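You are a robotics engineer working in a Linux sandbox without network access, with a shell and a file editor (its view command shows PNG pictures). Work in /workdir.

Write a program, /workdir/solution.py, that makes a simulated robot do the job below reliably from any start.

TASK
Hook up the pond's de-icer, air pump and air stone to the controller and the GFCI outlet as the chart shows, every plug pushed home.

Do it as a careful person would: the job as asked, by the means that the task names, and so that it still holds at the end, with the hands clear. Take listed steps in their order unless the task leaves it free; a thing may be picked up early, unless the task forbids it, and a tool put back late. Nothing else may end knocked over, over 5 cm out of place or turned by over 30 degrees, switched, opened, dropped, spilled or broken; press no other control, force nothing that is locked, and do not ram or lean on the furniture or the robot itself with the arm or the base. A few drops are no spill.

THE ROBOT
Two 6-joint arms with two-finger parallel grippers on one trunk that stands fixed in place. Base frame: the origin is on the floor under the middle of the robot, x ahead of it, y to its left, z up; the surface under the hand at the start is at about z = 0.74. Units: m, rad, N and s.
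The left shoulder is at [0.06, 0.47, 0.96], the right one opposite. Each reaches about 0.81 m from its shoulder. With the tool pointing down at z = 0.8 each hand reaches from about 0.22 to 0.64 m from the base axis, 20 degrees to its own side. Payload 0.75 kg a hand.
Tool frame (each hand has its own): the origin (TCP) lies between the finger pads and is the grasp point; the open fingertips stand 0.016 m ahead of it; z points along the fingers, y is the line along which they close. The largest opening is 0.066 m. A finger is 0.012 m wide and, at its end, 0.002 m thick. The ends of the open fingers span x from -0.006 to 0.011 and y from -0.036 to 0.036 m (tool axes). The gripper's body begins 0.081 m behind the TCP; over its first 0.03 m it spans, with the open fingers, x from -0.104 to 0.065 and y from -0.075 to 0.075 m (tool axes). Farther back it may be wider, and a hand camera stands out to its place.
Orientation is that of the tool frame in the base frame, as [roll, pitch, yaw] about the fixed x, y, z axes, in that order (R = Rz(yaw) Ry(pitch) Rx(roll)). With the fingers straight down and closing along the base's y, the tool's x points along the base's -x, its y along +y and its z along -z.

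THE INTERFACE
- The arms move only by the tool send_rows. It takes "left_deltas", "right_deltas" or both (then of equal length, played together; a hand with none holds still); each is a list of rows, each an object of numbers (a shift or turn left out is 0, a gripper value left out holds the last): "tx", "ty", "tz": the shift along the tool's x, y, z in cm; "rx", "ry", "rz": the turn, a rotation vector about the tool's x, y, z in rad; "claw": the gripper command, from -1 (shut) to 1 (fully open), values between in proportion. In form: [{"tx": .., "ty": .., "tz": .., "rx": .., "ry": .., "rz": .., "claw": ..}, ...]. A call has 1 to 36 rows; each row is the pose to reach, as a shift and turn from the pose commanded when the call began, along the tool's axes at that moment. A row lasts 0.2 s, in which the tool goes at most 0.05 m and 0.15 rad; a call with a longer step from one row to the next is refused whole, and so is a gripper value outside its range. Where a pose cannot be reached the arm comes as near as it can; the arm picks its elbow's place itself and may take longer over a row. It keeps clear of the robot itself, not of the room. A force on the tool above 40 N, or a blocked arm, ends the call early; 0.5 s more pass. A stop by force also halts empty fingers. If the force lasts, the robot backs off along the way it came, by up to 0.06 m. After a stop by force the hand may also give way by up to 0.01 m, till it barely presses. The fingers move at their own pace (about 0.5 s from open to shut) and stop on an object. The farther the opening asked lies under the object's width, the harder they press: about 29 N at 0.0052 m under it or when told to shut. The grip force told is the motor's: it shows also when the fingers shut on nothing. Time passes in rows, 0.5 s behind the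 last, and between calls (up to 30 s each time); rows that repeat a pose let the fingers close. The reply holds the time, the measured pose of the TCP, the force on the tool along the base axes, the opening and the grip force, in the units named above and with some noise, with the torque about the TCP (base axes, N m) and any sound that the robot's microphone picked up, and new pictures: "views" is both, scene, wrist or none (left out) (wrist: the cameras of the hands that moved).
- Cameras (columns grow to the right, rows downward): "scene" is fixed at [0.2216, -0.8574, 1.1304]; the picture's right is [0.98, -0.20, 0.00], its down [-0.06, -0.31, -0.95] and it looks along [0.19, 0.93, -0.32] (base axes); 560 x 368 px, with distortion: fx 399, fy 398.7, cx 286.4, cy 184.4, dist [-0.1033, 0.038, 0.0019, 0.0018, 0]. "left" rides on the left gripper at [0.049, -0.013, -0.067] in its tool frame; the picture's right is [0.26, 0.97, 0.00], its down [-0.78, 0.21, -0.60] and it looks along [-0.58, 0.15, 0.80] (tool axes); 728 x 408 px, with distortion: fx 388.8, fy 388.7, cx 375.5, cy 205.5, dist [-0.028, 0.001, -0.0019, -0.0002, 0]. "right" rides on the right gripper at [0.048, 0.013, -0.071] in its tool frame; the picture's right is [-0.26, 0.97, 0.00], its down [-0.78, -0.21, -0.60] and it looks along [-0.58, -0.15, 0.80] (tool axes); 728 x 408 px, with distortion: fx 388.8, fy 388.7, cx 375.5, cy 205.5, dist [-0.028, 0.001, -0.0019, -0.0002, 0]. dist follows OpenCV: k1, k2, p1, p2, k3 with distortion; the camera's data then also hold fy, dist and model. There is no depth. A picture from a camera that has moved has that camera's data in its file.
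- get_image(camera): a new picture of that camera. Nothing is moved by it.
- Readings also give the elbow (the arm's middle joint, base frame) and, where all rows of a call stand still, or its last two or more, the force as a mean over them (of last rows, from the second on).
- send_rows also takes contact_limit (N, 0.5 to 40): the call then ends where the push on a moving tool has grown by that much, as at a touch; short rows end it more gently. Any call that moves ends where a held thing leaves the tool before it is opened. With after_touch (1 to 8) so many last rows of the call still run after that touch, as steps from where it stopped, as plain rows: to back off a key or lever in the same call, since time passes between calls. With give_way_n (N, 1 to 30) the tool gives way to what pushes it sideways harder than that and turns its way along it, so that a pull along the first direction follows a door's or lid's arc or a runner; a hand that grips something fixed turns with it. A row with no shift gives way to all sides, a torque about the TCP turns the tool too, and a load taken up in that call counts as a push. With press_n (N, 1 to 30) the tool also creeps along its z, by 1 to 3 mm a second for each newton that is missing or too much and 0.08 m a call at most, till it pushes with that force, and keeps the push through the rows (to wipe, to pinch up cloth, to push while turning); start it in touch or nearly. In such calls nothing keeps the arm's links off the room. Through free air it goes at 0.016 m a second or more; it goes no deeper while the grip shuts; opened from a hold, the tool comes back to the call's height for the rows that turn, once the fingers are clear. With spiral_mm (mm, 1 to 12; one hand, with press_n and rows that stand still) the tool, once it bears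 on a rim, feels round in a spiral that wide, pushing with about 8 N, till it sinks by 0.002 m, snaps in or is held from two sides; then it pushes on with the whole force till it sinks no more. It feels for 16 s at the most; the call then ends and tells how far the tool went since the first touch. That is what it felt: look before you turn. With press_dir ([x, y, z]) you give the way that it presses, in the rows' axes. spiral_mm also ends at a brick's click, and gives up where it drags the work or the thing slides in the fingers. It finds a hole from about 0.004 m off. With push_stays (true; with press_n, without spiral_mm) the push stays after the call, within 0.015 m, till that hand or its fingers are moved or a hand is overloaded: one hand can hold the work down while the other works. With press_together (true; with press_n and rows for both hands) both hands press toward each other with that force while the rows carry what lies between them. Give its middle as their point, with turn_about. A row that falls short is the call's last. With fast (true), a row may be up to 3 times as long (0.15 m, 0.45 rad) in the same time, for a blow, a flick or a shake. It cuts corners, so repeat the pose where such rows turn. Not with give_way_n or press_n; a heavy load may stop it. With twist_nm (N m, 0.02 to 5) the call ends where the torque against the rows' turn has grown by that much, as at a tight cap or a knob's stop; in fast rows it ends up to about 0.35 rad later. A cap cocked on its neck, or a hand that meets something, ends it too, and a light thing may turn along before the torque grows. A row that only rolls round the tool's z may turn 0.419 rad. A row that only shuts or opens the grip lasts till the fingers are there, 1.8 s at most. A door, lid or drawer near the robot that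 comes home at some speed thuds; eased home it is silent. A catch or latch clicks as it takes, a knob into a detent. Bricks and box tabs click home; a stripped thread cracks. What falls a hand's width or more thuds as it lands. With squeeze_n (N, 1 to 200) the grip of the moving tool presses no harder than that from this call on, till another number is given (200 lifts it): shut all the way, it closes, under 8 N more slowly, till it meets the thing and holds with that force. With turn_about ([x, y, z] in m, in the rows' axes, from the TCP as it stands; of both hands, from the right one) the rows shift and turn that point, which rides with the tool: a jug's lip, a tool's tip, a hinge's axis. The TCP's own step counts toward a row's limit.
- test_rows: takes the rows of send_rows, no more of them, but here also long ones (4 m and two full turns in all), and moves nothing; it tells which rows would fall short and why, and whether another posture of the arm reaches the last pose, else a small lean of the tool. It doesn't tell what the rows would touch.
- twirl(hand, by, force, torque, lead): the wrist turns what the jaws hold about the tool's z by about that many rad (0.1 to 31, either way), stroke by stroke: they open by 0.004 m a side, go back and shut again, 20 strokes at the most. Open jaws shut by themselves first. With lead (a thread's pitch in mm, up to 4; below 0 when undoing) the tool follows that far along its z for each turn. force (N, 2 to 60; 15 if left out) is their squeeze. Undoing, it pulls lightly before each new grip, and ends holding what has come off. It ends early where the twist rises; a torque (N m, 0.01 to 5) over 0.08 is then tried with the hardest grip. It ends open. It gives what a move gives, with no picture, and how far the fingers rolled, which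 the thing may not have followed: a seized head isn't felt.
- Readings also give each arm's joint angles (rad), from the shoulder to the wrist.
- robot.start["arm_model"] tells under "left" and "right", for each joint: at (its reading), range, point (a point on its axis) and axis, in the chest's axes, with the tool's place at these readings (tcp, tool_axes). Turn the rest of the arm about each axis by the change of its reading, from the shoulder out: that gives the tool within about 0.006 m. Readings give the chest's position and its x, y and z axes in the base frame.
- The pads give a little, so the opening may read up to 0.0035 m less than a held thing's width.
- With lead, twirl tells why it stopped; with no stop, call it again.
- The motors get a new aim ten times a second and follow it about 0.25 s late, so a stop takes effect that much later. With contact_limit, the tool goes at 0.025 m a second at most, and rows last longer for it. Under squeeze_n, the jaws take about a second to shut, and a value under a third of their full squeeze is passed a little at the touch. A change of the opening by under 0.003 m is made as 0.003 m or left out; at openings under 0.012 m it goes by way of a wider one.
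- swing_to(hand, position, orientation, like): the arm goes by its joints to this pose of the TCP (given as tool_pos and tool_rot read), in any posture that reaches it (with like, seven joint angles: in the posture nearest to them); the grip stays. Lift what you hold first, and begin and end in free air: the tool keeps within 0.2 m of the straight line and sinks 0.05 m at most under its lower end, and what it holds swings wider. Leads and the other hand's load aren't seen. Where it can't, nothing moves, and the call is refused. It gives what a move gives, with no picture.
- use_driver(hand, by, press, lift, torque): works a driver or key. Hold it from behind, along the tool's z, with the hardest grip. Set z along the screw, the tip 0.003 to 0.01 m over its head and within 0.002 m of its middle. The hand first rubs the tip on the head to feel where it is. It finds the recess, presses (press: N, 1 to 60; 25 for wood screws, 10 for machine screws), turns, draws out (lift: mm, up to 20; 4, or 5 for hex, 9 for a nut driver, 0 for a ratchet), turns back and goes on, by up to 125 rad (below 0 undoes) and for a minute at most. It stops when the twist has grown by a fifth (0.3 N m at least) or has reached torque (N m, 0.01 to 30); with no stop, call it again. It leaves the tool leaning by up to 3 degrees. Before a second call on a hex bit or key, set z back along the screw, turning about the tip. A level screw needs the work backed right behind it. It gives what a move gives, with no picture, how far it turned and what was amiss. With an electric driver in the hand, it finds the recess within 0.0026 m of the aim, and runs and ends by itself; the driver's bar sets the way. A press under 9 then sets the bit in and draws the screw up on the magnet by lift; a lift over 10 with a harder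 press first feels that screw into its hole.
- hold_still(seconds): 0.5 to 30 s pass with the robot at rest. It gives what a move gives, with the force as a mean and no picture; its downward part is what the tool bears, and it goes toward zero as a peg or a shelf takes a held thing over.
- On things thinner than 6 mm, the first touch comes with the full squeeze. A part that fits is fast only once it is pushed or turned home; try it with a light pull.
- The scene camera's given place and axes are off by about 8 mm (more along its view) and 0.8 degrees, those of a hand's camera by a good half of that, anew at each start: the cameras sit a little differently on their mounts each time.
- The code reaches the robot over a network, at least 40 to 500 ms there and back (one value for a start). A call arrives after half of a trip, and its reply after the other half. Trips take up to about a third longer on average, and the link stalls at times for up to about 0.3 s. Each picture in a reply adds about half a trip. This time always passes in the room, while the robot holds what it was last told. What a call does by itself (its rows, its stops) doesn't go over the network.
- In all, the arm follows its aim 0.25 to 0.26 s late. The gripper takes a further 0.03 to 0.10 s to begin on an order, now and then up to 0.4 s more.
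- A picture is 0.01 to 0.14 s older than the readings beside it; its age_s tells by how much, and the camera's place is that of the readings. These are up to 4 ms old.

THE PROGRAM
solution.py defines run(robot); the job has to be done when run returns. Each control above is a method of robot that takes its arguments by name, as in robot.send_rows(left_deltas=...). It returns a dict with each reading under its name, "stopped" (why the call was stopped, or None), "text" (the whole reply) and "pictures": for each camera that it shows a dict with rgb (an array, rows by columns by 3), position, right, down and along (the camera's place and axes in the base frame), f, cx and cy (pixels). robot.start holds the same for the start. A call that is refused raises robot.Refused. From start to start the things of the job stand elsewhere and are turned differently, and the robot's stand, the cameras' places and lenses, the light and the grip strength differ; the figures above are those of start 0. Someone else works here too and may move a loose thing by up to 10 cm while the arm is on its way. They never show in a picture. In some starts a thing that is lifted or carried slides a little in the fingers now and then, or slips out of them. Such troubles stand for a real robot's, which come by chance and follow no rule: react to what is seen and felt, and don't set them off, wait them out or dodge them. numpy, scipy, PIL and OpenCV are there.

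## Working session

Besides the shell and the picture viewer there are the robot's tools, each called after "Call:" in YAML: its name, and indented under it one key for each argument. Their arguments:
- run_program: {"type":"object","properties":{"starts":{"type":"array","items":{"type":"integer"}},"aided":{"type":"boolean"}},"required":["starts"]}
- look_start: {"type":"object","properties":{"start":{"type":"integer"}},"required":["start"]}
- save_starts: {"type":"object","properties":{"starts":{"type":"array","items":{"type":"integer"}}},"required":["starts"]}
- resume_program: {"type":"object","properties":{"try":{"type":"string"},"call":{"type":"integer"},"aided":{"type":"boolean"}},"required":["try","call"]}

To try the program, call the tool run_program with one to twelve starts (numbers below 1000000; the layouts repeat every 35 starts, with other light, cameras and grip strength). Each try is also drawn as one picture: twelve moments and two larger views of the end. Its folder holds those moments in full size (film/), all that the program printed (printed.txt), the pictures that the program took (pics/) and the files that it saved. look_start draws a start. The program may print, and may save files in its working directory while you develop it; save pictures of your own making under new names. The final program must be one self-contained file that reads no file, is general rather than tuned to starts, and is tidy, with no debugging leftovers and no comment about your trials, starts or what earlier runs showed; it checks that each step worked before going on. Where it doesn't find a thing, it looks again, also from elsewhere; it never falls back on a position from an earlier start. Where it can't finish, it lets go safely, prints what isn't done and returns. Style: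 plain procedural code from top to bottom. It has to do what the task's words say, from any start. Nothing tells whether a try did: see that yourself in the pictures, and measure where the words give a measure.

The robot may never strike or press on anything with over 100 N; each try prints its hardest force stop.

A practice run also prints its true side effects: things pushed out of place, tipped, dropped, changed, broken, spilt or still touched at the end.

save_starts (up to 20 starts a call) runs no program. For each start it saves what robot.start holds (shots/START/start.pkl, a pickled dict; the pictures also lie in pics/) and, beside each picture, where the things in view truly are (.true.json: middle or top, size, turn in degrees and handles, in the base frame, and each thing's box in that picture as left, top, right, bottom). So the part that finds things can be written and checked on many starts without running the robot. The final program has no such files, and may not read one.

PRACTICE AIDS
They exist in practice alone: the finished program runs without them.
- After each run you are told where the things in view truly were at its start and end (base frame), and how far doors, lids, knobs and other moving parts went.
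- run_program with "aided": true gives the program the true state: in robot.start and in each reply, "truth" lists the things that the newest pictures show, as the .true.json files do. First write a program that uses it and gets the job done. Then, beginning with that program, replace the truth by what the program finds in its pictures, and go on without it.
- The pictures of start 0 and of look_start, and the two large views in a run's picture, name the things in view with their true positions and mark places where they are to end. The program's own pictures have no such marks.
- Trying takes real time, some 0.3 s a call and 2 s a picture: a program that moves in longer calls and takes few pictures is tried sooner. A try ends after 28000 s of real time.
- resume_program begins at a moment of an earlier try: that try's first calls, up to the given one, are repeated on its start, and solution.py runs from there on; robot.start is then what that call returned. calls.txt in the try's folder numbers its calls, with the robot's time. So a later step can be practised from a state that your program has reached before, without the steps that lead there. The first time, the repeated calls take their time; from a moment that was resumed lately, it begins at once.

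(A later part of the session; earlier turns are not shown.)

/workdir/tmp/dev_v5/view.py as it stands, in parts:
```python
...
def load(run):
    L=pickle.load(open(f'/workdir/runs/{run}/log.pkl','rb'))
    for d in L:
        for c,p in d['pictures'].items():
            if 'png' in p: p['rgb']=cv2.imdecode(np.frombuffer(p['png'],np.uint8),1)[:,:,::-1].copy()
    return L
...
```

Call:
run_program:
  starts: [17,8,16,4,6,9,18,19,12,15,7,11]
  aided: true

```text
start 17: the program ran to its end; ended at 859 s after 706 calls; force stops 0; side effects: none; picture: runs/017_start17/film.png
truly, at the start (base frame, m): red lead middle [0.34, 0.167, 0.746]; red plug middle [0.392, 0.379, 0.749], turned -14.0 degrees; red plug middle [0.286, -0.04, 0.749], turned 166.0 degrees; black lead middle [0.51, 0.345, 0.744]; black plug middle [0.56, 0.525, 0.752], turned -14.0 degrees; black plug middle [0.469, 0.166, 0.749], turned 166.0 degrees; blue hose middle [0.287, -0.14, 0.743]; blue plug middle [0.304, 0.031, 0.747], turned -2.0 degrees; blue plug middle [0.293, -0.312, 0.747], turned 178.0 degrees; yellow lead middle [0.441, -0.111, 0.743]; yellow plug middle [0.429, 0.053, 0.746], turned 5.0 degrees; yellow plug middle [0.459, -0.275, 0.746], turned -175.0 degrees
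truly, at the end (base frame, m): red lead middle [0.391, 0.236, 0.765]; red plug middle [0.491, 0.355, 0.79], turned -90.0 degrees; red plug middle [0.491, 0.105, 0.778], turned -91.0 degrees; black lead middle [0.398, 0.133, 0.757]; black plug middle [0.495, 0.205, 0.778], turned -90.0 degrees; black plug middle [0.491, 0.05, 0.777], turned -91.0 degrees; blue hose middle [0.395, -0.206, 0.758]; blue plug middle [0.491, -0.15, 0.774], turned -90.0 degrees; blue plug middle [0.491, -0.265, 0.767], turned -91.0 degrees; yellow lead middle [0.401, -0.051, 0.761]; yellow plug middle [0.489, -0.005, 0.777], turned -89.0 degrees; yellow plug middle [0.49, -0.1, 0.774], turned -90.0 degrees

start 8: the program ran to its end; ended at 941 s after 638 calls; force stops 0; side effects: none; picture: runs/017_start8/film.png
truly, at the start (base frame, m): red lead middle [0.307, 0.161, 0.746]; red plug middle [0.374, 0.367, 0.749], turned -16.0 degrees; red plug middle [0.253, -0.048, 0.749], turned 164.0 degrees; black lead middle [0.444, 0.314, 0.744]; black plug middle [0.473, 0.499, 0.752], turned -8.0 degrees; black plug middle [0.424, 0.131, 0.749], turned 172.0 degrees; blue hose middle [0.322, -0.1, 0.743]; blue plug middle [0.275, 0.066, 0.747], turned 20.0 degrees; blue plug middle [0.39, -0.257, 0.747], turned -160.0 degrees; yellow lead middle [0.441, -0.207, 0.743]; yellow plug middle [0.461, -0.043, 0.746], turned -6.0 degrees; yellow plug middle [0.428, -0.371, 0.746], turned 174.0 degrees; chart middle [0.73, 0.006, 0.873], turned -78.0 degrees
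truly, at the end (base frame, m): red lead middle [0.39, 0.233, 0.765]; red plug middle [0.491, 0.355, 0.79], turned -90.0 degrees; red plug middle [0.491, 0.105, 0.778], turned -91.0 degrees; black lead middle [0.397, 0.129, 0.761]; black plug middle [0.494, 0.205, 0.778], turned -90.0 degrees; black plug middle [0.491, 0.05, 0.778], turned -90.0 degrees; blue hose middle [0.395, -0.206, 0.756]; blue plug middle [0.491, -0.15, 0.774], turned -90.0 degrees; blue plug middle [0.491, -0.265, 0.766], turned -90.0 degrees; yellow lead middle [0.4, -0.052, 0.759]; yellow plug middle [0.489, -0.005, 0.778], turned -90.0 degrees; yellow plug middle [0.489, -0.1, 0.773], turned -90.0 degrees

start 16: the program ran to its end; ended at 1011 s after 638 calls; force stops 0; side effects: none; picture: runs/017_start16/film.png
truly, at the start (base frame, m): red lead middle [0.41, 0.226, 0.744]; red plug middle [0.399, 0.442, 0.749], turned 6.0 degrees; red plug middle [0.445, 0.012, 0.749], turned -174.0 degrees; black lead middle [0.505, 0.211, 0.744]; black plug middle [0.523, 0.397, 0.752], turned -4.0 degrees; black plug middle [0.496, 0.027, 0.749], turned 176.0 degrees; blue hose middle [0.309, -0.239, 0.743]; blue plug middle [0.311, -0.066, 0.747], turned 10.0 degrees; blue plug middle [0.289, -0.411, 0.747], turned 161.0 degrees; yellow lead middle [0.407, -0.136, 0.743]; yellow plug middle [0.372, 0.025, 0.746], turned 13.0 degrees; yellow plug middle [0.447, -0.296, 0.746], turned -167.0 degrees
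truly, at the end (base frame, m): red lead middle [0.44, 0.179, 0.764]; red plug middle [0.541, 0.055, 0.778], turned -90.0 degrees; black lead middle [0.448, 0.079, 0.758]; black plug middle [0.545, 0.155, 0.778], turned -90.0 degrees; black plug middle [0.541, 0.0, 0.778], turned -90.0 degrees; blue hose middle [0.445, -0.257, 0.757]; blue plug middle [0.541, -0.2, 0.774], turned -90.0 degrees; blue plug middle [0.541, -0.315, 0.766], turned -90.0 degrees; yellow lead middle [0.45, -0.102, 0.762]; yellow plug middle [0.539, -0.056, 0.778], turned -89.0 degrees; yellow plug middle [0.54, -0.15, 0.775], turned -90.0 degrees

start 4: the program ran to its end; ended at 812 s after 635 calls; force stops 0; side effects: none; picture: runs/017_start4/film.png
truly, at the start (base frame, m): red lead middle [0.296, 0.05, 0.744]; red plug middle [0.344, 0.261, 0.749], turned -9.0 degrees; red plug middle [0.274, -0.165, 0.749], turned 171.0 degrees; black lead middle [0.469, 0.23, 0.744]; black plug middle [0.522, 0.409, 0.752], turned -15.0 degrees; black plug middle [0.424, 0.052, 0.749], turned 165.0 degrees; blue hose middle [0.333, -0.201, 0.743]; blue plug middle [0.313, -0.03, 0.747], turned 10.0 degrees; blue plug middle [0.375, -0.367, 0.747], turned -170.0 degrees; yellow lead middle [0.439, -0.283, 0.743]; yellow plug middle [0.472, -0.122, 0.746], turned -11.0 degrees; yellow plug middle [0.412, -0.446, 0.746], turned 169.0 degrees
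truly, at the end (base frame, m): red lead middle [0.39, 0.13, 0.764]; red plug middle [0.491, 0.255, 0.791], turned -89.0 degrees; red plug middle [0.491, 0.005, 0.777], turned -89.0 degrees; black lead middle [0.397, 0.029, 0.759]; black plug middle [0.495, 0.105, 0.778], turned -90.0 degrees; black plug middle [0.491, -0.049, 0.778], turned -92.0 degrees; blue hose middle [0.395, -0.307, 0.756]; blue plug middle [0.491, -0.25, 0.774], turned -90.0 degrees; blue plug middle [0.491, -0.365, 0.766], turned -90.0 degrees; yellow lead middle [0.402, -0.143, 0.76]; yellow plug middle [0.49, -0.105, 0.778], turned -90.0 degrees; yellow plug middle [0.489, -0.2, 0.774], turned -91.0 degrees

start 6: the program ran to its end; ended at 774 s after 605 calls; force stops 0; side effects: none; picture: runs/017_start6/film.png
truly, at the start (base frame, m): red lead middle [0.423, 0.209, 0.744]; red plug middle [0.435, 0.424, 0.749], turned -3.0 degrees; red plug middle [0.436, -0.005, 0.749], turned 175.0 degrees; black lead middle [0.422, 0.177, 0.746]; black plug middle [0.485, 0.353, 0.752], turned -15.0 degrees; black plug middle [0.367, 0.001, 0.749], turned 164.0 degrees; blue hose middle [0.435, -0.307, 0.743]; blue plug middle [0.41, -0.137, 0.747], turned 12.0 degrees; blue plug middle [0.482, -0.472, 0.747], turned -168.0 degrees; yellow lead middle [0.483, -0.128, 0.743]; yellow plug middle [0.486, 0.036, 0.746], turned 0.0 degrees; yellow plug middle [0.484, -0.293, 0.746], turned 180.0 degrees
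truly, at the end (base frame, m): red lead middle [0.44, 0.179, 0.763]; red plug middle [0.541, 0.305, 0.79], turned -89.0 degrees; red plug middle [0.54, 0.055, 0.778], turned -89.0 degrees; black lead middle [0.448, 0.079, 0.759]; black plug middle [0.545, 0.155, 0.778], turned -90.0 degrees; black plug middle [0.541, 0.0, 0.778], turned -91.0 degrees; blue hose middle [0.446, -0.257, 0.757]; blue plug middle [0.541, -0.2, 0.774], turned -90.0 degrees; blue plug middle [0.541, -0.315, 0.767], turned -90.0 degrees; yellow lead middle [0.451, -0.103, 0.758]; yellow plug middle [0.539, -0.055, 0.777], turned -89.0 degrees; yellow plug middle [0.539, -0.15, 0.773], turned -91.0 degrees

start 9: the program ran to its end; ended at 1006 s after 718 calls; force stops 0; side effects: none; picture: runs/017_start9/film.png
truly, at the start (base frame, m): red lead middle [0.329, 0.154, 0.746]; red plug middle [0.364, 0.368, 0.749], turned -8.0 degrees; red plug middle [0.303, -0.06, 0.749], turned 172.0 degrees; black lead middle [0.435, 0.268, 0.744]; black plug middle [0.429, 0.455, 0.752], turned 3.0 degrees; black plug middle [0.449, 0.085, 0.749], turned -177.0 degrees; blue hose middle [0.433, -0.199, 0.743]; blue plug middle [0.395, -0.031, 0.747], turned 17.0 degrees; blue plug middle [0.493, -0.36, 0.747], turned -163.0 degrees; yellow lead middle [0.362, -0.136, 0.743]; yellow plug middle [0.309, 0.02, 0.746], turned 20.0 degrees; yellow plug middle [0.421, -0.29, 0.746], turned -160.0 degrees; chart middle [0.758, 0.018, 0.873], turned -89.0 degrees
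truly, at the end (base frame, m): red lead middle [0.39, 0.233, 0.764]; red plug middle [0.491, 0.355, 0.79], turned -89.0 degrees; red plug middle [0.491, 0.105, 0.778], turned -91.0 degrees; black lead middle [0.397, 0.128, 0.76]; black plug middle [0.495, 0.205, 0.778], turned -90.0 degrees; black plug middle [0.491, 0.05, 0.778], turned -90.0 degrees; blue hose middle [0.406, -0.173, 0.761]; blue plug middle [0.491, -0.149, 0.774], turned -92.0 degrees; blue plug middle [0.49, -0.264, 0.766], turned -92.0 degrees; yellow lead middle [0.401, -0.053, 0.759]; yellow plug middle [0.49, -0.005, 0.778], turned -90.0 degrees; yellow plug middle [0.489, -0.1, 0.774], turned -91.0 degrees

start 18: the program ran to its end; ended at 804 s after 608 calls; force stops 2, the hardest at 46 N; side effects: none; picture: runs/017_start18/film.png
truly, at the start (base frame, m): red lead middle [0.274, 0.268, 0.744]; red plug middle [0.316, 0.48, 0.749], turned -8.0 degrees; red plug middle [0.257, 0.052, 0.749], turned 172.0 degrees; black lead middle [0.336, 0.205, 0.744]; black plug middle [0.329, 0.392, 0.752], turned 4.0 degrees; black plug middle [0.352, 0.021, 0.749], turned -176.0 degrees; blue hose middle [0.416, -0.208, 0.743]; blue plug middle [0.421, -0.037, 0.747], turned 2.0 degrees; blue plug middle [0.434, -0.379, 0.747], turned -178.0 degrees; yellow lead middle [0.438, -0.006, 0.743]; yellow plug middle [0.424, 0.158, 0.746], turned 6.0 degrees; yellow plug middle [0.457, -0.17, 0.746], turned -174.0 degrees
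truly, at the end (base frame, m): red lead middle [0.39, 0.28, 0.762]; red plug middle [0.491, 0.405, 0.79], turned -90.0 degrees; red plug middle [0.491, 0.155, 0.778], turned -90.0 degrees; black lead middle [0.397, 0.178, 0.759]; black plug middle [0.494, 0.255, 0.778], turned -90.0 degrees; black plug middle [0.491, 0.1, 0.778], turned -91.0 degrees; blue hose middle [0.404, -0.131, 0.758]; blue plug middle [0.491, -0.1, 0.774], turned -91.0 degrees; blue plug middle [0.491, -0.215, 0.766], turned -90.0 degrees; yellow lead middle [0.407, -0.018, 0.759]; yellow plug middle [0.489, 0.045, 0.778], turned -89.0 degrees; yellow plug middle [0.489, -0.05, 0.775], turned -91.0 degrees

start 19: the program ran to its end; ended at 957 s after 673 calls; force stops 0; side effects: none; picture: runs/017_start19/film.png
truly, at the start (base frame, m): red lead middle [0.36, 0.141, 0.744]; red plug middle [0.395, 0.354, 0.749], turned -6.0 degrees; red plug middle [0.349, -0.076, 0.749], turned 174.0 degrees; black lead middle [0.444, 0.321, 0.744]; black plug middle [0.465, 0.507, 0.752], turned -5.0 degrees; black plug middle [0.432, 0.137, 0.749], turned 175.0 degrees; blue hose middle [0.377, -0.261, 0.743]; blue plug middle [0.397, -0.091, 0.747], turned -3.0 degrees; blue plug middle [0.381, -0.433, 0.747], turned 177.0 degrees; yellow lead middle [0.446, -0.226, 0.743]; yellow plug middle [0.467, -0.062, 0.746], turned -6.0 degrees; yellow plug middle [0.432, -0.39, 0.746], turned 174.0 degrees; chart middle [0.729, 0.053, 0.873], turned -89.0 degrees
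truly, at the end (base frame, m): red lead middle [0.39, 0.231, 0.763]; red plug middle [0.49, 0.355, 0.79], turned -91.0 degrees; red plug middle [0.491, 0.106, 0.778], turned -92.0 degrees; black lead middle [0.405, 0.109, 0.761]; black plug middle [0.495, 0.205, 0.778], turned -90.0 degrees; black plug middle [0.491, 0.05, 0.778], turned -91.0 degrees; blue hose middle [0.395, -0.207, 0.757]; blue plug middle [0.491, -0.15, 0.774], turned -90.0 degrees; yellow lead middle [0.4, -0.052, 0.761]; yellow plug middle [0.488, -0.005, 0.778], turned -89.0 degrees; yellow plug middle [0.49, -0.1, 0.774], turned -90.0 degrees

start 12: the program ran to its end; ended at 906 s after 672 calls; force stops 0; side effects: none; picture: runs/017_start12/film.png
truly, at the start (base frame, m): red lead middle [0.432, 0.169, 0.744]; red plug middle [0.442, 0.389, 0.749], turned 2.0 degrees; red plug middle [0.458, -0.043, 0.749], turned -178.0 degrees; black lead middle [0.493, 0.226, 0.744]; black plug middle [0.548, 0.405, 0.752], turned -16.0 degrees; black plug middle [0.447, 0.049, 0.749], turned 164.0 degrees; blue hose middle [0.293, -0.271, 0.743]; blue plug middle [0.264, -0.101, 0.747], turned 13.0 degrees; blue plug middle [0.344, -0.435, 0.747], turned -167.0 degrees; yellow lead middle [0.454, -0.327, 0.743]; yellow plug middle [0.443, -0.162, 0.746], turned 5.0 degrees; yellow plug middle [0.471, -0.491, 0.746], turned -175.0 degrees; chart middle [0.74, -0.149, 0.873], turned -81.0 degrees
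truly, at the end (base frame, m): red lead middle [0.395, 0.12, 0.765]; red plug middle [0.49, 0.255, 0.79], turned -91.0 degrees; red plug middle [0.491, 0.005, 0.778], turned -91.0 degrees; black lead middle [0.398, 0.029, 0.759]; black plug middle [0.495, 0.105, 0.778], turned -90.0 degrees; black plug middle [0.491, -0.05, 0.778], turned -91.0 degrees; blue hose middle [0.396, -0.308, 0.756]; blue plug middle [0.491, -0.25, 0.774], turned -90.0 degrees; blue plug middle [0.491, -0.365, 0.766], turned -89.0 degrees; yellow lead middle [0.401, -0.151, 0.761]; yellow plug middle [0.49, -0.105, 0.778], turned -90.0 degrees; yellow plug middle [0.49, -0.2, 0.774], turned -90.0 degrees

start 15: the program ran to its end; ended at 943 s after 694 calls; force stops 0; side effects: none; picture: runs/017_start15/film.png
truly, at the start (base frame, m): red lead middle [0.252, 0.086, 0.744]; red plug middle [0.252, 0.302, 0.749], turned 3.0 degrees; red plug middle [0.277, -0.129, 0.749], turned -177.0 degrees; black lead middle [0.437, 0.179, 0.744]; black plug middle [0.458, 0.365, 0.752], turned -5.0 degrees; black plug middle [0.425, -0.004, 0.749], turned 175.0 degrees; blue hose middle [0.285, -0.189, 0.743]; blue plug middle [0.29, -0.018, 0.747], turned 0.0 degrees; blue plug middle [0.29, -0.361, 0.747], turned -180.0 degrees; yellow lead middle [0.375, -0.199, 0.743]; yellow plug middle [0.348, -0.037, 0.746], turned 11.0 degrees; yellow plug middle [0.408, -0.361, 0.746], turned -169.0 degrees
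truly, at the end (base frame, m): red lead middle [0.39, 0.13, 0.764]; red plug middle [0.491, 0.255, 0.791], turned -90.0 degrees; red plug middle [0.491, 0.005, 0.778], turned -90.0 degrees; black lead middle [0.398, 0.028, 0.759]; black plug middle [0.495, 0.105, 0.778], turned -90.0 degrees; black plug middle [0.491, -0.05, 0.778], turned -91.0 degrees; blue hose middle [0.396, -0.311, 0.757]; blue plug middle [0.491, -0.25, 0.774], turned -90.0 degrees; blue plug middle [0.491, -0.365, 0.766], turned -89.0 degrees; yellow lead middle [0.4, -0.15, 0.762]; yellow plug middle [0.49, -0.105, 0.778], turned -90.0 degrees; yellow plug middle [0.489, -0.2, 0.774], turned -91.0 degrees

start 7: the program ran to its end; ended at 1004 s after 624 calls; force stops 0; side effects: none; picture: runs/017_start7/film.png
truly, at the start (base frame, m): red lead middle [0.393, 0.283, 0.744]; red plug middle [0.407, 0.499, 0.749], turned 0.0 degrees; red plug middle [0.404, 0.067, 0.749], turned 180.0 degrees; black lead middle [0.371, 0.223, 0.746]; black plug middle [0.425, 0.402, 0.752], turned -15.0 degrees; black plug middle [0.326, 0.044, 0.749], turned 165.0 degrees; blue hose middle [0.257, -0.167, 0.743]; blue plug middle [0.271, 0.005, 0.747], turned -1.0 degrees; blue plug middle [0.266, -0.338, 0.747], turned 179.0 degrees; yellow lead middle [0.442, -0.158, 0.743]; yellow plug middle [0.452, 0.007, 0.746], turned -2.0 degrees; yellow plug middle [0.439, -0.323, 0.746], turned 178.0 degrees
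truly, at the end (base frame, m): red lead middle [0.391, 0.229, 0.763]; red plug middle [0.491, 0.355, 0.79], turned -90.0 degrees; red plug middle [0.491, 0.105, 0.778], turned -90.0 degrees; black lead middle [0.397, 0.129, 0.759]; black plug middle [0.495, 0.205, 0.778], turned -90.0 degrees; black plug middle [0.491, 0.05, 0.778], turned -92.0 degrees; blue hose middle [0.395, -0.207, 0.758]; blue plug middle [0.491, -0.15, 0.774], turned -90.0 degrees; blue plug middle [0.491, -0.265, 0.766], turned -90.0 degrees; yellow lead middle [0.4, -0.052, 0.763]; yellow plug middle [0.489, -0.006, 0.778], turned -88.0 degrees; yellow plug middle [0.49, -0.1, 0.774], turned -90.0 degrees

start 11: the program ran to its end; ended at 766 s after 615 calls; force stops 0; side effects: none; picture: runs/017_start11/film.png
truly, at the start (base frame, m): red lead middle [0.295, 0.212, 0.744]; red plug middle [0.253, 0.424, 0.749], turned 15.0 degrees; red plug middle [0.362, 0.006, 0.749], turned -165.0 degrees; black lead middle [0.47, 0.296, 0.744]; black plug middle [0.475, 0.483, 0.752], turned 0.0 degrees; black plug middle [0.474, 0.112, 0.749], turned 180.0 degrees; blue hose middle [0.282, -0.067, 0.743]; blue plug middle [0.267, 0.104, 0.747], turned 9.0 degrees; blue plug middle [0.321, -0.234, 0.747], turned -171.0 degrees; yellow lead middle [0.428, -0.142, 0.743]; yellow plug middle [0.435, 0.023, 0.746], turned -1.0 degrees; yellow plug middle [0.428, -0.307, 0.746], turned 179.0 degrees; chart middle [0.726, 0.073, 0.873], turned -80.0 degrees
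truly, at the end (base frame, m): red lead middle [0.39, 0.28, 0.763]; red plug middle [0.491, 0.405, 0.79], turned -90.0 degrees; red plug middle [0.489, 0.155, 0.777], turned -90.0 degrees; black lead middle [0.398, 0.178, 0.759]; black plug middle [0.495, 0.255, 0.778], turned -90.0 degrees; black plug middle [0.491, 0.1, 0.778], turned -90.0 degrees; blue hose middle [0.395, -0.156, 0.756]; blue plug middle [0.491, -0.1, 0.774], turned -90.0 degrees; blue plug middle [0.491, -0.215, 0.766], turned -90.0 degrees; yellow lead middle [0.404, -0.016, 0.758]; yellow plug middle [0.488, 0.045, 0.777], turned -89.0 degrees; yellow plug middle [0.489, -0.051, 0.775], turned -87.0 degrees
```

```bash
cd /workdir; for s in 17 8 16 4 6 9 18 19 12 15 7 11; do echo "--- $s"; grep -E 'force on|FAILED|DRAG|NOT|SPY|rest |Trace|SNAG|CROWD|TRAPPED|None|order|cpu' runs/017_start$s/notes.txt | cut -c1-210; grep -E ' gap ' runs/017_start$s/notes.txt | tail -8 | awk '{printf "%s %s %s | ", $3,$4,($3=="12"?$5:"")}'; echo; done
```

```text
--- 17
  48 order ['POWER', 'PUMP', 'HEATER', 'AIR'] {('red', 'blue')}
  50   rest 12.0 left tilt5 lean25  c7.5 [345.7 228.8 748.9] h-127 p0.0
  88   NOT picked
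 415   CROWDED
 433   DRAG [285.9 -40.2 748.9] {'red': 1130, 'yellow': 1261, 'blue': 937, 'black': 875} ('left', array([332.5,  65.5, 756.9]), array([-40., 160.,   0.]), '[300.2 110.2 748.9] h-86 p0.0')
 706 cpu 44
de-icer 1.2  | GFCI -0.1  | HEATER -1.0  | POWER 1.2  | PUMP 0.3  | 12 V -0.7 | AIR -0.7  | stone -1.3  | 
--- 8
  48 order ['PUMP', 'POWER', 'HEATER', 'AIR'] {('red', 'blue')}
  95   CROWDED
 113   DRAG [ 404.6 -250.5  749.6] {'red': 1082, 'yellow': 1019, 'blue': 896, 'black': 1187} ('right', array([ 371.4, -138.9,  760.1]), array([-40., 160.,   0.]), '[361.  -91.5 749.6] h-75 p0.0')
 127   CROWDED
 145   DRAG [ 401.2 -251.3  749.6] {'red': 1107, 'yellow': 987, 'blue': 909, 'black': 1145} ('right', array([ 369. , -140.6,  760.1]), array([-40., 160.,   0.]), '[358.  -92.2 749.6] h-75 p0.0')
 638 cpu 38
de-icer -0.1  | GFCI -0.1  | HEATER -0.6  | POWER 0.3  | PUMP -0.4  | 12 V 1.1 | AIR 0.6  | stone 0.3  | 
--- 16
  48 order ['POWER', 'HEATER', 'PUMP', 'AIR'] set()
  50   rest 14.9 left tilt20 lean15  c1.5 [293.3 119.3 751. ] h-131 p0.0
 211   CROWDED
 229   DRAG [450.6  10.4 751. ] {'red': 1227, 'yellow': 1093, 'blue': 944, 'black': 1150} ('left', array([416.5, 155.4, 759. ]), array([-140.,  120.,    0.]), '[367.9 157.8 751. ] h-52 p0.0')
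 638 cpu 45
de-icer -0.8  | GFCI -3.7  | HEATER -1.7  | POWER 0.4  | PUMP -0.1  | 12 V -1.4 | AIR -0.1  | stone -0.3  | 
--- 4
  48 order ['PUMP', 'POWER', 'AIR', 'HEATER'] set()
  92   CROWDED
 110   DRAG [ 389.8 -356.1  747.2] {'red': 1823, 'yellow': 882, 'blue': 1055, 'black': 1597} ('right', array([ 379.1, -259. ,  757.7]), array([ -0., 160.,   0.]), '[ 381.4 -196.6  747.2] h-89 p0.0')
 192   direct inf None
 192   rest 12.3 left tilt20 lean10  c0.9 [ 343.8 -109.2  749.7] h-63 p0.0
 635 cpu 41
de-icer -1.5  | GFCI 1.5  | HEATER 1.0  | POWER 0.8  | PUMP -0.3  | 12 V -0.3 | AIR -0.2  | stone -0.3  | 
--- 6
  48 order ['PUMP', 'AIR', 'POWER', 'HEATER'] {('black', 'red')}
 412   CROWDED
 430   DRAG [434.   -1.7 748.1] {'red': 1412, 'yellow': 1172, 'blue': 902, 'black': 957} ('left', array([417. , 161.9, 756.1]), array([-140.,  140.,    0.]), '[364.3 162.5 748.1] h-58 p0.0')
 605 cpu 37
de-icer -1.3  | GFCI -0.7  | HEATER -0.5  | POWER 0.6  | PUMP 0.6  | 12 V 0.6 | AIR -0.1  | stone -1.2  | 
--- 9
  48 order ['POWER', 'AIR', 'HEATER', 'PUMP'] {('red', 'yellow')}
 493   TRAPPED
 511   DRAG [ 388.6 -259.8  750.3] {'red': 937, 'yellow': 1104, 'blue': 883, 'black': 929} ('right', array([ 384.1, -212.8,  760.8]), array([-40., 160.,   0.]), '[355.2 -98.6 750.3] h-76 p0.0')
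 531   CROWDED
 549   DRAG [ 406.3 -141.9  750.3] {'red': 931, 'yellow': 1030, 'blue': 992, 'black': 845} ('left', array([329.2, -34.2, 761. ]), array([ 20., 100.,   0.]), '[376.6 -63.8 750.3] h-78 p0.0')
 718 cpu 42
de-icer -1.8  | GFCI -0.9  | HEATER -0.5  | POWER 0.7  | PUMP 0.2  | 12 V 0.5 | AIR -0.3  | stone 0.4  | 
--- 18
  48 order ['AIR', 'PUMP', 'POWER', 'HEATER'] {('blue', 'yellow')}
 207    !! {'stopped': 'stopped in row 2 (right hand): the force on the tool passed its limit at 40 N (the readings are from after the stop); the commanded pose is now the measured one'}
 531    !! {'stopped': 'stopped in row 1 (left hand): the force on the tool passed its limit at 46 N (the readings are from after the stop); the commanded pose is now the measured one'}
 608 cpu 35
de-icer -0.9  | GFCI 0.8  | HEATER -0.6  | POWER 0.4  | PUMP -0.0  | 12 V -1.8 | AIR 0.2  | stone 0.6  | 
--- 19
  48 order ['PUMP', 'POWER', 'AIR', 'HEATER'] set()
  94   CROWDED
 112   DRAG [ 379.9 -253.5  744.7] {'red': 1251, 'yellow': 1183, 'blue': 931, 'black': 1205} ('right', array([ 374. , -169. ,  755.2]), array([-80.,  80.,   0.]), '[ 340.  -160.1  744.7] h-57 p0.0')
 244   CROWDED
 263   DRAG [423.  344.6 750.2] {'red': 1244, 'yellow': 1457, 'blue': 950, 'black': 1086} ('left', array([385.4, 183.4, 755.2]), array([  20., -160.,    0.]), '[408.1 188.9 750.2] h89 p0.0')
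 352   CROWDED
 370   DRAG [402.7 -89.8 745.7] {'red': 1206, 'yellow': 1419, 'blue': 975, 'black': 865} ('right', array([ 402.8, -139.1,  755.2]), array([-80., -40.,   0.]), '[ 360.8 -147.7  745.7] h40 p0.0')
 520   TRAPPED
 539   DRAG [355.3 -70.9 747.2] {'red': 1206, 'yellow': 1390, 'blue': 1071, 'black': 911} ('left', array([363.8,   4.6, 755.2]), array([-60., 160.,   0.]), '[326.   91.9 747.2] h-73 p0.0')
 673 cpu 44
de-icer 0.5  | GFCI -1.6  | HEATER -0.8  | POWER 0.3  | PUMP 0.8  | 12 V -0.5 | AIR -0.3  | stone -1.4  | 
--- 12
  48 order ['POWER', 'PUMP', 'HEATER', 'AIR'] set()
  50   direct inf None
  50   rest 13.5 left tilt15 lean25  c4.2 [351.6 -54.5 750.6] h-69 p0.0
 124   CROWDED
 142   DRAG [456.1 210.6 753.6] {'red': 1558, 'yellow': 902, 'blue': 1140, 'black': 1851} ('left', array([381.3, 126.6, 758.6]), array([-100., -120.,    0.]), '[354.   92.3 753.6] h50 p0.0')
 164   CROWDED
 182   DRAG [455.6 211.2 753.6] {'red': 1607, 'yellow': 976, 'blue': 1166, 'black': 1772} ('left', array([386.1, 141.1, 758.6]), array([-100., -120.,    0.]), '[350.8  95.7 753.6] h49 p0.0')
 364   NOT picked
 368   direct inf None
 368   rest inf None None
 388   DRAG [465.7 -47.8 750.6] {'red': 1260, 'yellow': 1031, 'blue': 872, 'black': 1321} ('left', array([425.6, 153.9, 758.6]), array([-160.,  180.,    0.]), '[372.8 158.4 750.6] h-59 p0.0')
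 672 cpu 55
de-icer 1.1  | GFCI -0.6  | HEATER -0.5  | POWER 0.4  | PUMP -0.5  | 12 V -0.3 | AIR 0.6  | stone 0.6  | 
--- 15
  48 order ['POWER', 'PUMP', 'AIR', 'HEATER'] set()
  50   direct inf None
  50   rest 9.9 left tilt30 lean10  c1.4 [ 342.5 -111.1  747.7] h-103 p0.0
  78   CROWDED
  96   DRAG [ 336.4 -112.   747.7] {'red': 1120, 'yellow': 847, 'blue': 889, 'black': 1314} ('left', array([375.1,  50.4, 755.7]), array([ 40., 140.,   0.]), '[372.3  29.  747.7] h-105 p0.0')
 116   CROWDED
 134   DRAG [365.3  32.  747.7] {'red': 1116, 'yellow': 865, 'blue': 876, 'black': 1289} ('left', array([393.8,  92. , 755.7]), array([-20., 120.,   0.]), '[377.1 145.6 747.7] h-87 p0.0')
 154   direct inf None
 154   rest 11.8 left tilt25 lean0  c0.2 [ 342.5 -111.1  747.7] h-94 p0.0
 299   TRAPPED
 317   DRAG [373.   89.4 745.2] {'red': 1143, 'yellow': 871, 'blue': 869, 'black': 1002} ('right', array([388.3, -63.2, 755.7]), array([ -60., -180.,    0.]), '[357.1 -92.6 745.2] h79 p0.0')
 694 cpu 46
de-icer -0.9  | GFCI -0.4  | HEATER -0.6  | POWER 0.5  | PUMP -1.0  | 12 V -0.5 | AIR -0.5  | stone -0.9  | 
--- 7
  48 order ['PUMP', 'POWER', 'HEATER', 'AIR'] {('black', 'red')}
 305   CROWDED
 323   DRAG [406.2  75.1 751.8] {'red': 1169, 'yellow': 1257, 'blue': 1018, 'black': 882} ('left', array([387.9, 215.9, 759.8]), array([-120.,  140.,    0.]), '[340.2 233.7 751.8] h-59 p0.0')
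 624 cpu 41
de-icer -1.0  | GFCI -0.8  | HEATER -1.1  | POWER 0.2  | PUMP -1.2  | 12 V -1.2 | AIR -0.6  | stone -0.6  | 
--- 11
  48 order ['POWER', 'PUMP', 'HEATER', 'AIR'] set()
 289   TRAPPED
 307   DRAG [356.7   2.6 749.2] {'red': 1279, 'yellow': 1124, 'blue': 1110, 'black': 666} ('left', array([327.2, 112.3, 757.2]), array([-20.,  80.,   0.]), '[335.8  82.4 749.2] h-75 p0.0')
 615 cpu 39
de-icer -1.5  | GFCI -0.2  | HEATER 1.0  | POWER 0.0  | PUMP 1.2  | 12 V -1.1 | AIR 0.3  | stone -0.1  | 
```

```bash
cd /workdir; awk '$1>=90 && $1<=185' runs/017_start8/notes.txt | cut -c1-220; echo; awk '$1>=120 && $1<=225' runs/017_start12/notes.txt | cut -c1-220; echo;  awk '$1>=185 && $1<=225 || $1>=505 && $1<=550' runs/017_start18/notes.txt | cut -c1-260
```

```text
  92 == 12 V t=155.5
  95   sees right ['0.92 [ 404.6 -250.5  749.8] h-64 p-0.0', '0.92 [ 404.6 -250.5  749.8] h-64 p-0.0']
  95   CROWDED
 113   DRAG [ 404.6 -250.5  749.6] {'red': 1082, 'yellow': 1019, 'blue': 896, 'black': 1187} ('right', array([ 371.4, -138.9,  760.1]), array([-40., 160.,   0.]), '[361.  -91.5 749.6] h-75 p0.0')
 121   creep (-21.8,0.9,-1.0) (-15.8,0.8,0.0) (-10.8,-0.3,0.7) (-5.5,-0.6,0.9) (-2.1,-1.4,1.5) (-0.8,-2.4,2.3)
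 122   grip 0.0
 127   sees right ['0.97 [ 401.2 -251.3  749.5] h-63 p-0.0']
 127   CROWDED
 145   DRAG [ 401.2 -251.3  749.6] {'red': 1107, 'yellow': 987, 'blue': 909, 'black': 1145} ('right', array([ 369. , -140.6,  760.1]), array([-40., 160.,   0.]), '[358.  -92.2 749.6] h-75 p0.0')
 155   creep (-13.4,-3.3,2.3) (-6.5,-1.8,1.2) (-1.4,-0.3,0.3) (2.3,0.5,0.1) (3.4,0.8,-0.5) (3.4,0.6,-0.5)
 156   grip 0.0023
 164   sees right ['0.99 [ 326.4 -126.4  750. ] h-68 p-0.0', '0.99 [ 326.4 -126.4  750. ] h-68 p-0.0']
 164   direct 3.7 right tilt20 lean0  c0.0
 166   hover 1.00 [ 326.8 -127.   748.5] h-69 p-0.1 moved [ 0.4 -0.6 -1.1]
 174   creep (-20.5,1.5,0.1) (-11.7,-0.1,-0.5) (-4.8,-0.1,-0.1) (-0.7,0.1,-0.4) (0.4,0.3,-0.8) (0.8,0.4,-0.8)
 175   grip 0.0116
 177   in hand [ 1.2  0.  11.3] tilt17.1 yaw-0.0 0.89(-1.0,0.0,2.3) 0.93(2.0,-4.0,-6.8) share0.69
 181   in hand [ 1.2 -0.1 11.4] tilt16.0 yaw-0.2 0.95(-1.0,0.0,-2.3) 0.98(-1.0,2.0,-3.4) share0.77
 181   aim [ 0.3 -0.4]

 120 == GFCI t=181.2
 124   sees left ['0.91 [456.1 210.6 753.5] h53 p0.1', '0.91 [456.1 210.6 753.5] h53 p0.1']
 124   CROWDED
 142   DRAG [456.1 210.6 753.6] {'red': 1558, 'yellow': 902, 'blue': 1140, 'black': 1851} ('left', array([381.3, 126.6, 758.6]), array([-100., -120.,    0.]), '[354.   92.3 753.6] h50 p0.0')
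 152   creep (-17.6,2.3,0.3) (-11.6,3.1,0.6) (-5.7,1.0,-0.2) (-1.6,0.2,0.6) (1.3,-0.0,0.5) (2.5,-0.1,0.5)
 153   grip 0.0
 158   sees left ['0.74 [455.9 210.9 753.5] h54 p0.0', '0.74 [455.9 210.9 753.5] h54 p0.0']
 160   sees left ['0.72 [455.4 210.8 753.5] h53 p0.0', '0.72 [455.3 210.8 753.5] h54 p0.0']
 162   sees left ['0.72 [455.9 210.3 753.5] h53 p-0.1', '0.72 [455.9 210.3 753.5] h53 p-0.1']
 164   sees left ['0.82 [455.6 211.2 753.6] h55 p0.0', '0.82 [455.6 211.2 753.6] h55 p0.0']
 164   CROWDED
 182   DRAG [455.6 211.2 753.6] {'red': 1607, 'yellow': 976, 'blue': 1166, 'black': 1772} ('left', array([386.1, 141.1, 758.6]), array([-100., -120.,    0.]), '[350.8  95.7 753.6] h49 p0.0')
 193   creep (-10.9,2.4,1.4) (-6.6,2.8,1.1) (-2.1,0.9,0.1) (1.4,0.6,0.8) (2.5,-0.2,0.8) (2.4,-0.1,0.8)
 194   grip 0.0
 199   sees left ['0.78 [455.7 210.3 753.5] h54 p0.0', '0.77 [455.7 210.3 753.5] h54 p0.0']
 201   sees left ['0.76 [455.2 210.5 753.4] h54 p0.0', '0.76 [455.2 210.5 753.4] h54 p0.0']
 203   sees left ['0.74 [455.5 210.5 753.4] h53 p-0.2', '0.74 [455.5 210.5 753.4] h53 p-0.2']
 205   sees left ['0.84 [455.3 211.2 753.6] h55 p0.0', '0.84 [455.3 211.2 753.6] h55 p0.0']
 205   direct 4.1 left tilt20 lean0  c0.0
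 207   hover 0.97 [454.9 211.3 753.4] h55 p0.0 moved [-0.5  0.1 -0.2]
 214   creep (-20.8,3.6,-1.1) (-13.5,2.5,0.2) (-8.7,2.1,-0.9) (-4.7,-1.5,-0.1) (-3.8,-4.1,0.0) (-3.1,-4.3,-0.7)
 215   grip 0.0238
 217   in hand [ 0.9 -0.   9.2] tilt21.0 yaw0.1 0.40(-2.0,0.0,0.0) 0.94(-0.0,-6.0,-6.8) share1.00
 221   in hand [ 1.1 -0.   9.4] tilt21.1 yaw0.4 0.85(0.0,0.0,-2.3) 0.90(-0.0,-0.0,-10.3) share0.96
 221   aim [-0.4 -0.1]

 186   drive 8:-8.5 8:-8.0 10:-7.5 11:-7.3 12:-7.1 14:-6.4 end (-6.4,0.2,0.4) F (-18.9,-4.7,2.4) 
 191   gap stone 5.8 1.00(-4.0,0.0,-3.4) share0.99
 197   creep (-19.6,-3.8,-6.1) (-8.4,1.1,-1.1) (-4.7,-0.2,-0.2) (-2.0,-0.7,-0.5) (-0.1,1.0,0.8)
 198   grip 0.0083
 207    !! {'stopped': 'stopped in row 2 (right hand): the force on the tool passed its limit at 40 N (the readings are from after the stop); the commanded pose is now the measured one'}
 207   drive 8:-7.5 10:-7.1 11:-7.1 12:-7.0 14:-7.0 16:-6.9/0.8 17:-6.8/0.9 18:-6.8/0.9 20:-3.0/0.4 end (-3.0,0.4,1.4) F (-1.8,-1.9,2.8) SNAP
 211 == PUMP t=281.5
 216   sees left ['1.00 [422.9 162.3 740.3] h96 p-0.0', '1.00 [422.9 162.3 740.3] h96 p-0.0']
 216   direct 4.6 left tilt20 lean-10  c0.3
 218   hover 0.99 [422.2 163.2 740. ] h97 p0.2 moved [-0.7  0.9 -0.1]
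 505   grip 0.007
 513   drive 8:-6.2 10:-6.1 11:-6.1 12:-6.0 14:-5.9 16:-5.9/-0.6 17:-5.9/-0.2 18:-2.7/2.4 end (-2.7,2.4,-1.0) F (-21.8,0.8,0.4) SNAP
 517 == de-icer t=682.0
 520   sees left ['1.00 [308.5 480.  742.6] h92 p-0.1', '1.00 [308.5 480.  742.6] h92 p-0.1']
 520   direct 1.0 left tilt20 lean0  c0.0
 522   hover 1.00 [307.  479.5 744.1] h92 p0.2 moved [-1.5 -0.4  1.6]
 530   creep (-16.6,-0.8,-0.2) (-10.6,-0.9,-0.3) (-4.6,0.1,0.1) (-0.9,0.2,0.4) (1.6,0.2,0.3) (1.8,-0.1,0.4)
 531    !! {'stopped': 'stopped in row 1 (left hand): the force on the tool passed its limit at 46 N (the readings are from after the stop); the commanded pose is now the measured one'}
 531   grip 0.017
 533   in hand [ 1.7 -0.   9.7] tilt19.6 yaw1.2 0.94(0.0,0.0,-2.3) 0.94(-2.0,-0.0,-6.8) share0.67
 537   in hand [1.8 0.1 9.6] tilt19.7 yaw1.8 0.96(0.0,0.0,-2.3) 0.99(-1.0,2.0,3.4) share0.75
 537   aim [ 0.3 -0.3]
 549   creep (-2.9,-0.1,-0.2) (-0.3,-0.5,-0.4) (1.6,-0.8,0.1) (2.6,-0.4,-0.7) (3.4,-0.2,-0.7) (4.1,-0.1,-0.7)
```

```bash
cd /workdir; cat dev/pics.py; cat dev/lib.py; cat dev/t_drag.py; python3 - <<'E'
import pickle
L=pickle.load(open('/workdir/runs/017_start12/log.pkl','rb'))
print([i for i in range(120,220) if L[i]['pictures']])
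E
```

```text
import sys; sys.path.insert(0,'/workdir/dev')
from lib import *
run,cols,scale=sys.argv[1],int(sys.argv[2]),float(sys.argv[3])
L,arms,row,view=setup(run)
ims=[]
for i in map(int,sys.argv[4:]):
    while not L[i]['pictures']: i+=1
    v=view(i); im=v['rgb'][:,:,::-1].copy()
    for k,p in L[i]['marks'][:1]: im=draw(v,k,p,im)
    im=cv2.resize(im,None,fx=scale,fy=scale,interpolation=cv2.INTER_AREA)
    cv2.putText(im,f"{i} {v['arm']['name'][0]}",(2,14),0,.5,(255,255,255),2); ims.append(im)
sheet(ims,cols,'/workdir/tmp/v.png')
import sys, pickle, time
from itertools import product
sys.path.insert(0,'/workdir/dev')
import glob, os
for f in sorted(glob.glob('/workdir/dev/p[1-9]_*.py')): exec(open(f).read())
from view import load, sheet
np.set_printoptions(precision=2, suppress=True, linewidth=170)
D=np.radians
def setup(run):
    L=load(run)
    first_=L[0] if 'left' in L[0]['pictures'] else load([r for r in sorted(os.listdir('/workdir/runs')) if r.startswith('012_')][0])[0]
    arms={n:new_arm(first_,n) for n in SIDE}
    for n,a in arms.items(): a['shoulder']=np.add(L[0]['chest position'],L[0]['arm_model'][n]['point'][1])
    row,cal=pickle.load(open(f'/workdir/runs/{run}/cal.pkl','rb'))
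    if run=='005_start0': row[2,3]-=0.004
    for a,c in zip(arms.values(),cal):
        a['offsets'],a['mount'],a['wood'],a['shade']=c[:4]
    def view(i,name=None):
        name=name or [c for c in L[i]['pictures'] if c!='scene'][0]
        a=arms[name]; j=i
        while name+'_tool_pos' not in L[j]: j-=1
        a['now']=readings(L[j],name)
        return new_view(a,L[i]['pictures'][name])
    return L,arms,row,view
def draw(v,kind,pose,im=None,col=(0,255,0)):
    im=v['rgb'][:,:,::-1].copy() if im is None else im
    cam=camera_of(v); P,N=outline(v,cam,kind,pose,2); at=pixels(v,cam,apply(pose,P))
    for p in at[in_picture(v,at)]: im[int(p[1]+.5),int(p[0]+.5)]=col
    return im
def head(p): return np.degrees(np.arctan2(p[1,0],p[0,0]))
import sys,re; sys.path.insert(0,'/workdir/dev')
from lib import *
ims=[]
for run in sys.argv[1:]:
    L,arms,row,view=setup(run)
    for l in open(f'/workdir/runs/{run}/notes.txt'):
        m=re.match(r'\s*(\d+)\s+DRAG (None|\[.*?\])',l)
        if not m: continue
        i=int(m.group(1)); socket=L[i]['tag']
        idx=[j for j in range(i+1) if L[j]["pictures"]][-8:]
        views=[view(j) for j in idx]; views=[v for v in views if v['read'][2,3]>0.95 and abs(v['read'][0,3]-0.26)<0.02]
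        j=max(j for j in range(i+1) if 'site' in L[j]); site=dict(L[j]['site'],row=row,arms=list(arms.values()))
        end=None if m.group(2)=='None' else np.array(m.group(2)[1:-1].split(),float)/1e3
        t=time.time(); leads=leads_in(views,site); r=drag_for(site,socket,leads,end)
        im=np.full((300,700,3),200,np.uint8)
        P=lambda p:(int((0.7-p[1])*500),int((0.72-p[0])*500))
        for c,col in dict(red=(0,0,255),yellow=(0,255,255),blue=(255,0,0),black=(0,0,0)).items():
            for p in leads[c]: im[P(p)[1],P(p)[0]]=col
        for s in MARKS: cv2.circle(im,P(mark_at(row,s)),3,(0,128,0),-1 if s==socket else 1)
        if end is not None: cv2.circle(im,P(end),6,(255,0,255),1)
        print(run,i,socket,end,r and (r[0]['name'],r[1][:3,3]*1e3,r[2]*1e3),round(time.time()-t,1))
        if r:
            cv2.arrowedLine(im,P(r[1][:3,3]),P(r[1][:3,3]+r[2]),(0,160,0),1); cv2.circle(im,P(r[3][:3,3]),6,(0,160,0),1)
        ims.append(im[70:,100:600])
sheet(ims,3,'/workdir/tmp/v.png')
[124, 127, 129, 131, 133, 136, 138, 140, 142, 158, 160, 162, 164, 167, 169, 171, 173, 176, 178, 180, 182, 199, 201, 203, 205, 207, 217]
```

```bash
cd /workdir; OMP_NUM_THREADS=1 python3 dev/pics.py 017_start12 2 0.9 124 129 131 133 164 207
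```

```text
(no output)
```

View /workdir/tmp/v.png

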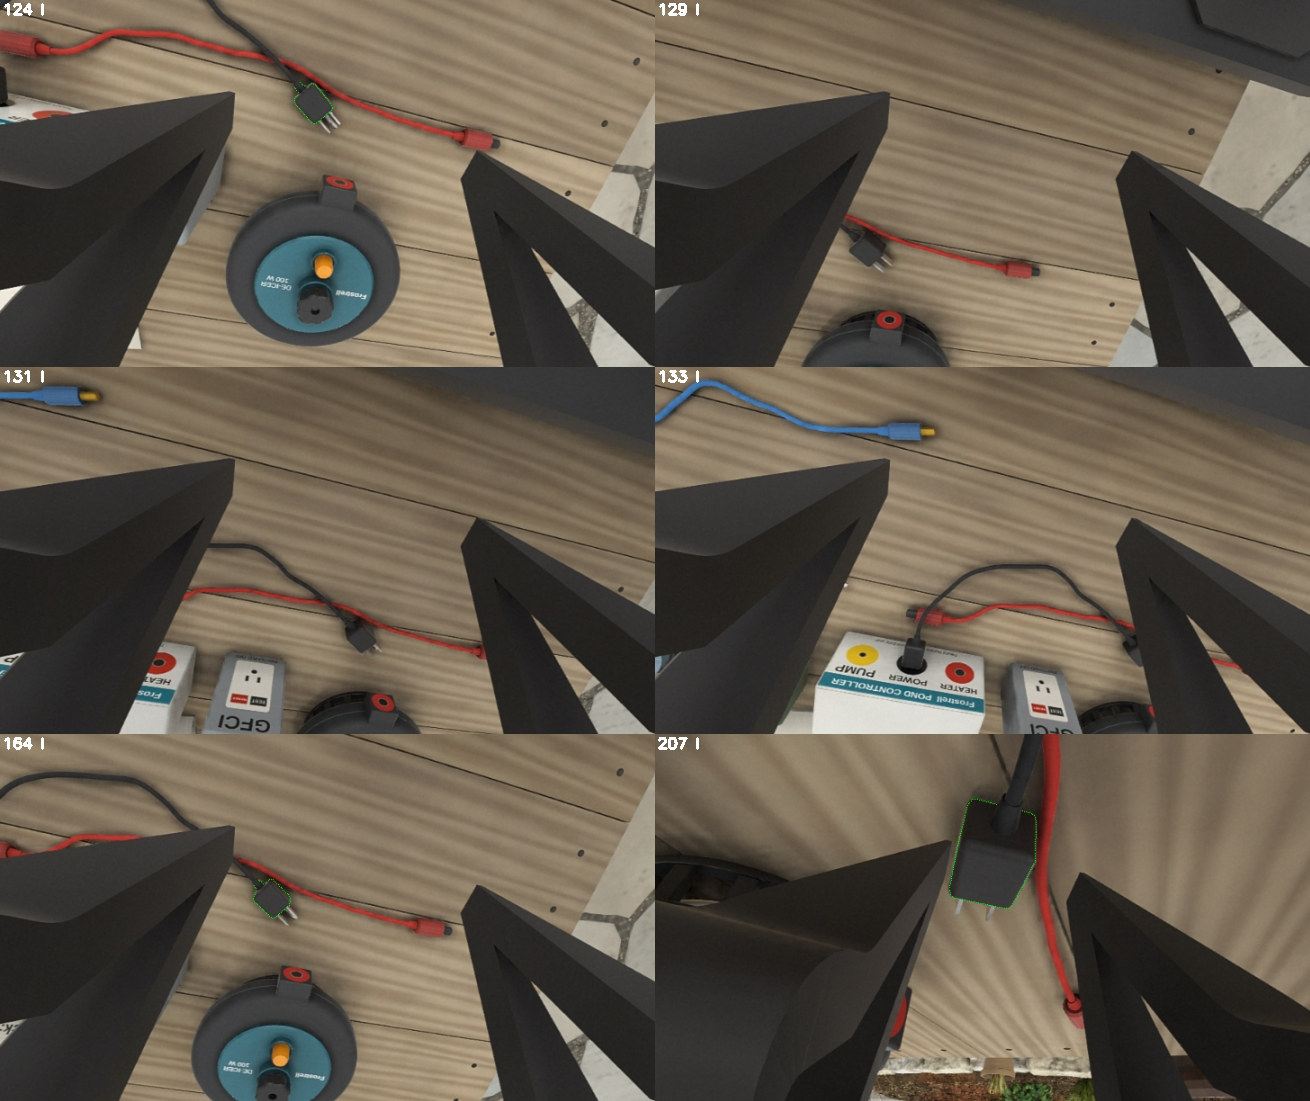

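```bash
cd /workdir; sed -i 's/ims.append(im\[70:,100:600\])/ims.append(cv2.resize(im[70:,100:600],None,fx=1.3,fy=1.3,interpolation=cv2.INTER_NEAREST))/; s/sheet(ims,3/sheet(ims,2/' dev/t_drag.py; OMP_NUM_THREADS=1 python3 dev/t_drag.py 017_start12 017_start8 017_start19
```

```text
017_start12 142 GFCI [0.46 0.21 0.75] ('left', array([381.28, 126.61, 758.62]), array([-100., -120.,    0.])) 2.0
017_start12 182 GFCI [0.46 0.21 0.75] ('left', array([386.08, 141.08, 758.62]), array([-100., -120.,    0.])) 1.9
017_start12 388 HEATER [ 0.47 -0.05  0.75] ('left', array([425.64, 153.89, 758.62]), array([-160.,  180.,    0.])) 3.4
017_start8 113 12 V [ 0.4  -0.25  0.75] ('right', array([ 371.44, -138.86,  760.12]), array([-40., 160.,   0.])) 1.1
017_start8 145 12 V [ 0.4  -0.25  0.75] ('right', array([ 368.95, -140.61,  760.12]), array([-40., 160.,   0.])) 1.0
017_start19 112 12 V [ 0.38 -0.25  0.74] ('right', array([ 374.  , -169.  ,  755.21]), array([-80.,  80.,   0.])) 0.7
017_start19 263 GFCI [0.42 0.34 0.75] ('left', array([385.44, 183.4 , 755.21]), array([  20., -160.,    0.])) 1.4
017_start19 370 AIR [ 0.4  -0.09  0.75] ('right', array([ 402.76, -139.13,  755.21]), array([-80., -40.,   0.])) 1.5
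017_start19 539 HEATER [ 0.36 -0.07  0.75] ('left', array([363.82,   4.63, 755.21]), array([-60., 160.,   0.])) 1.5
```

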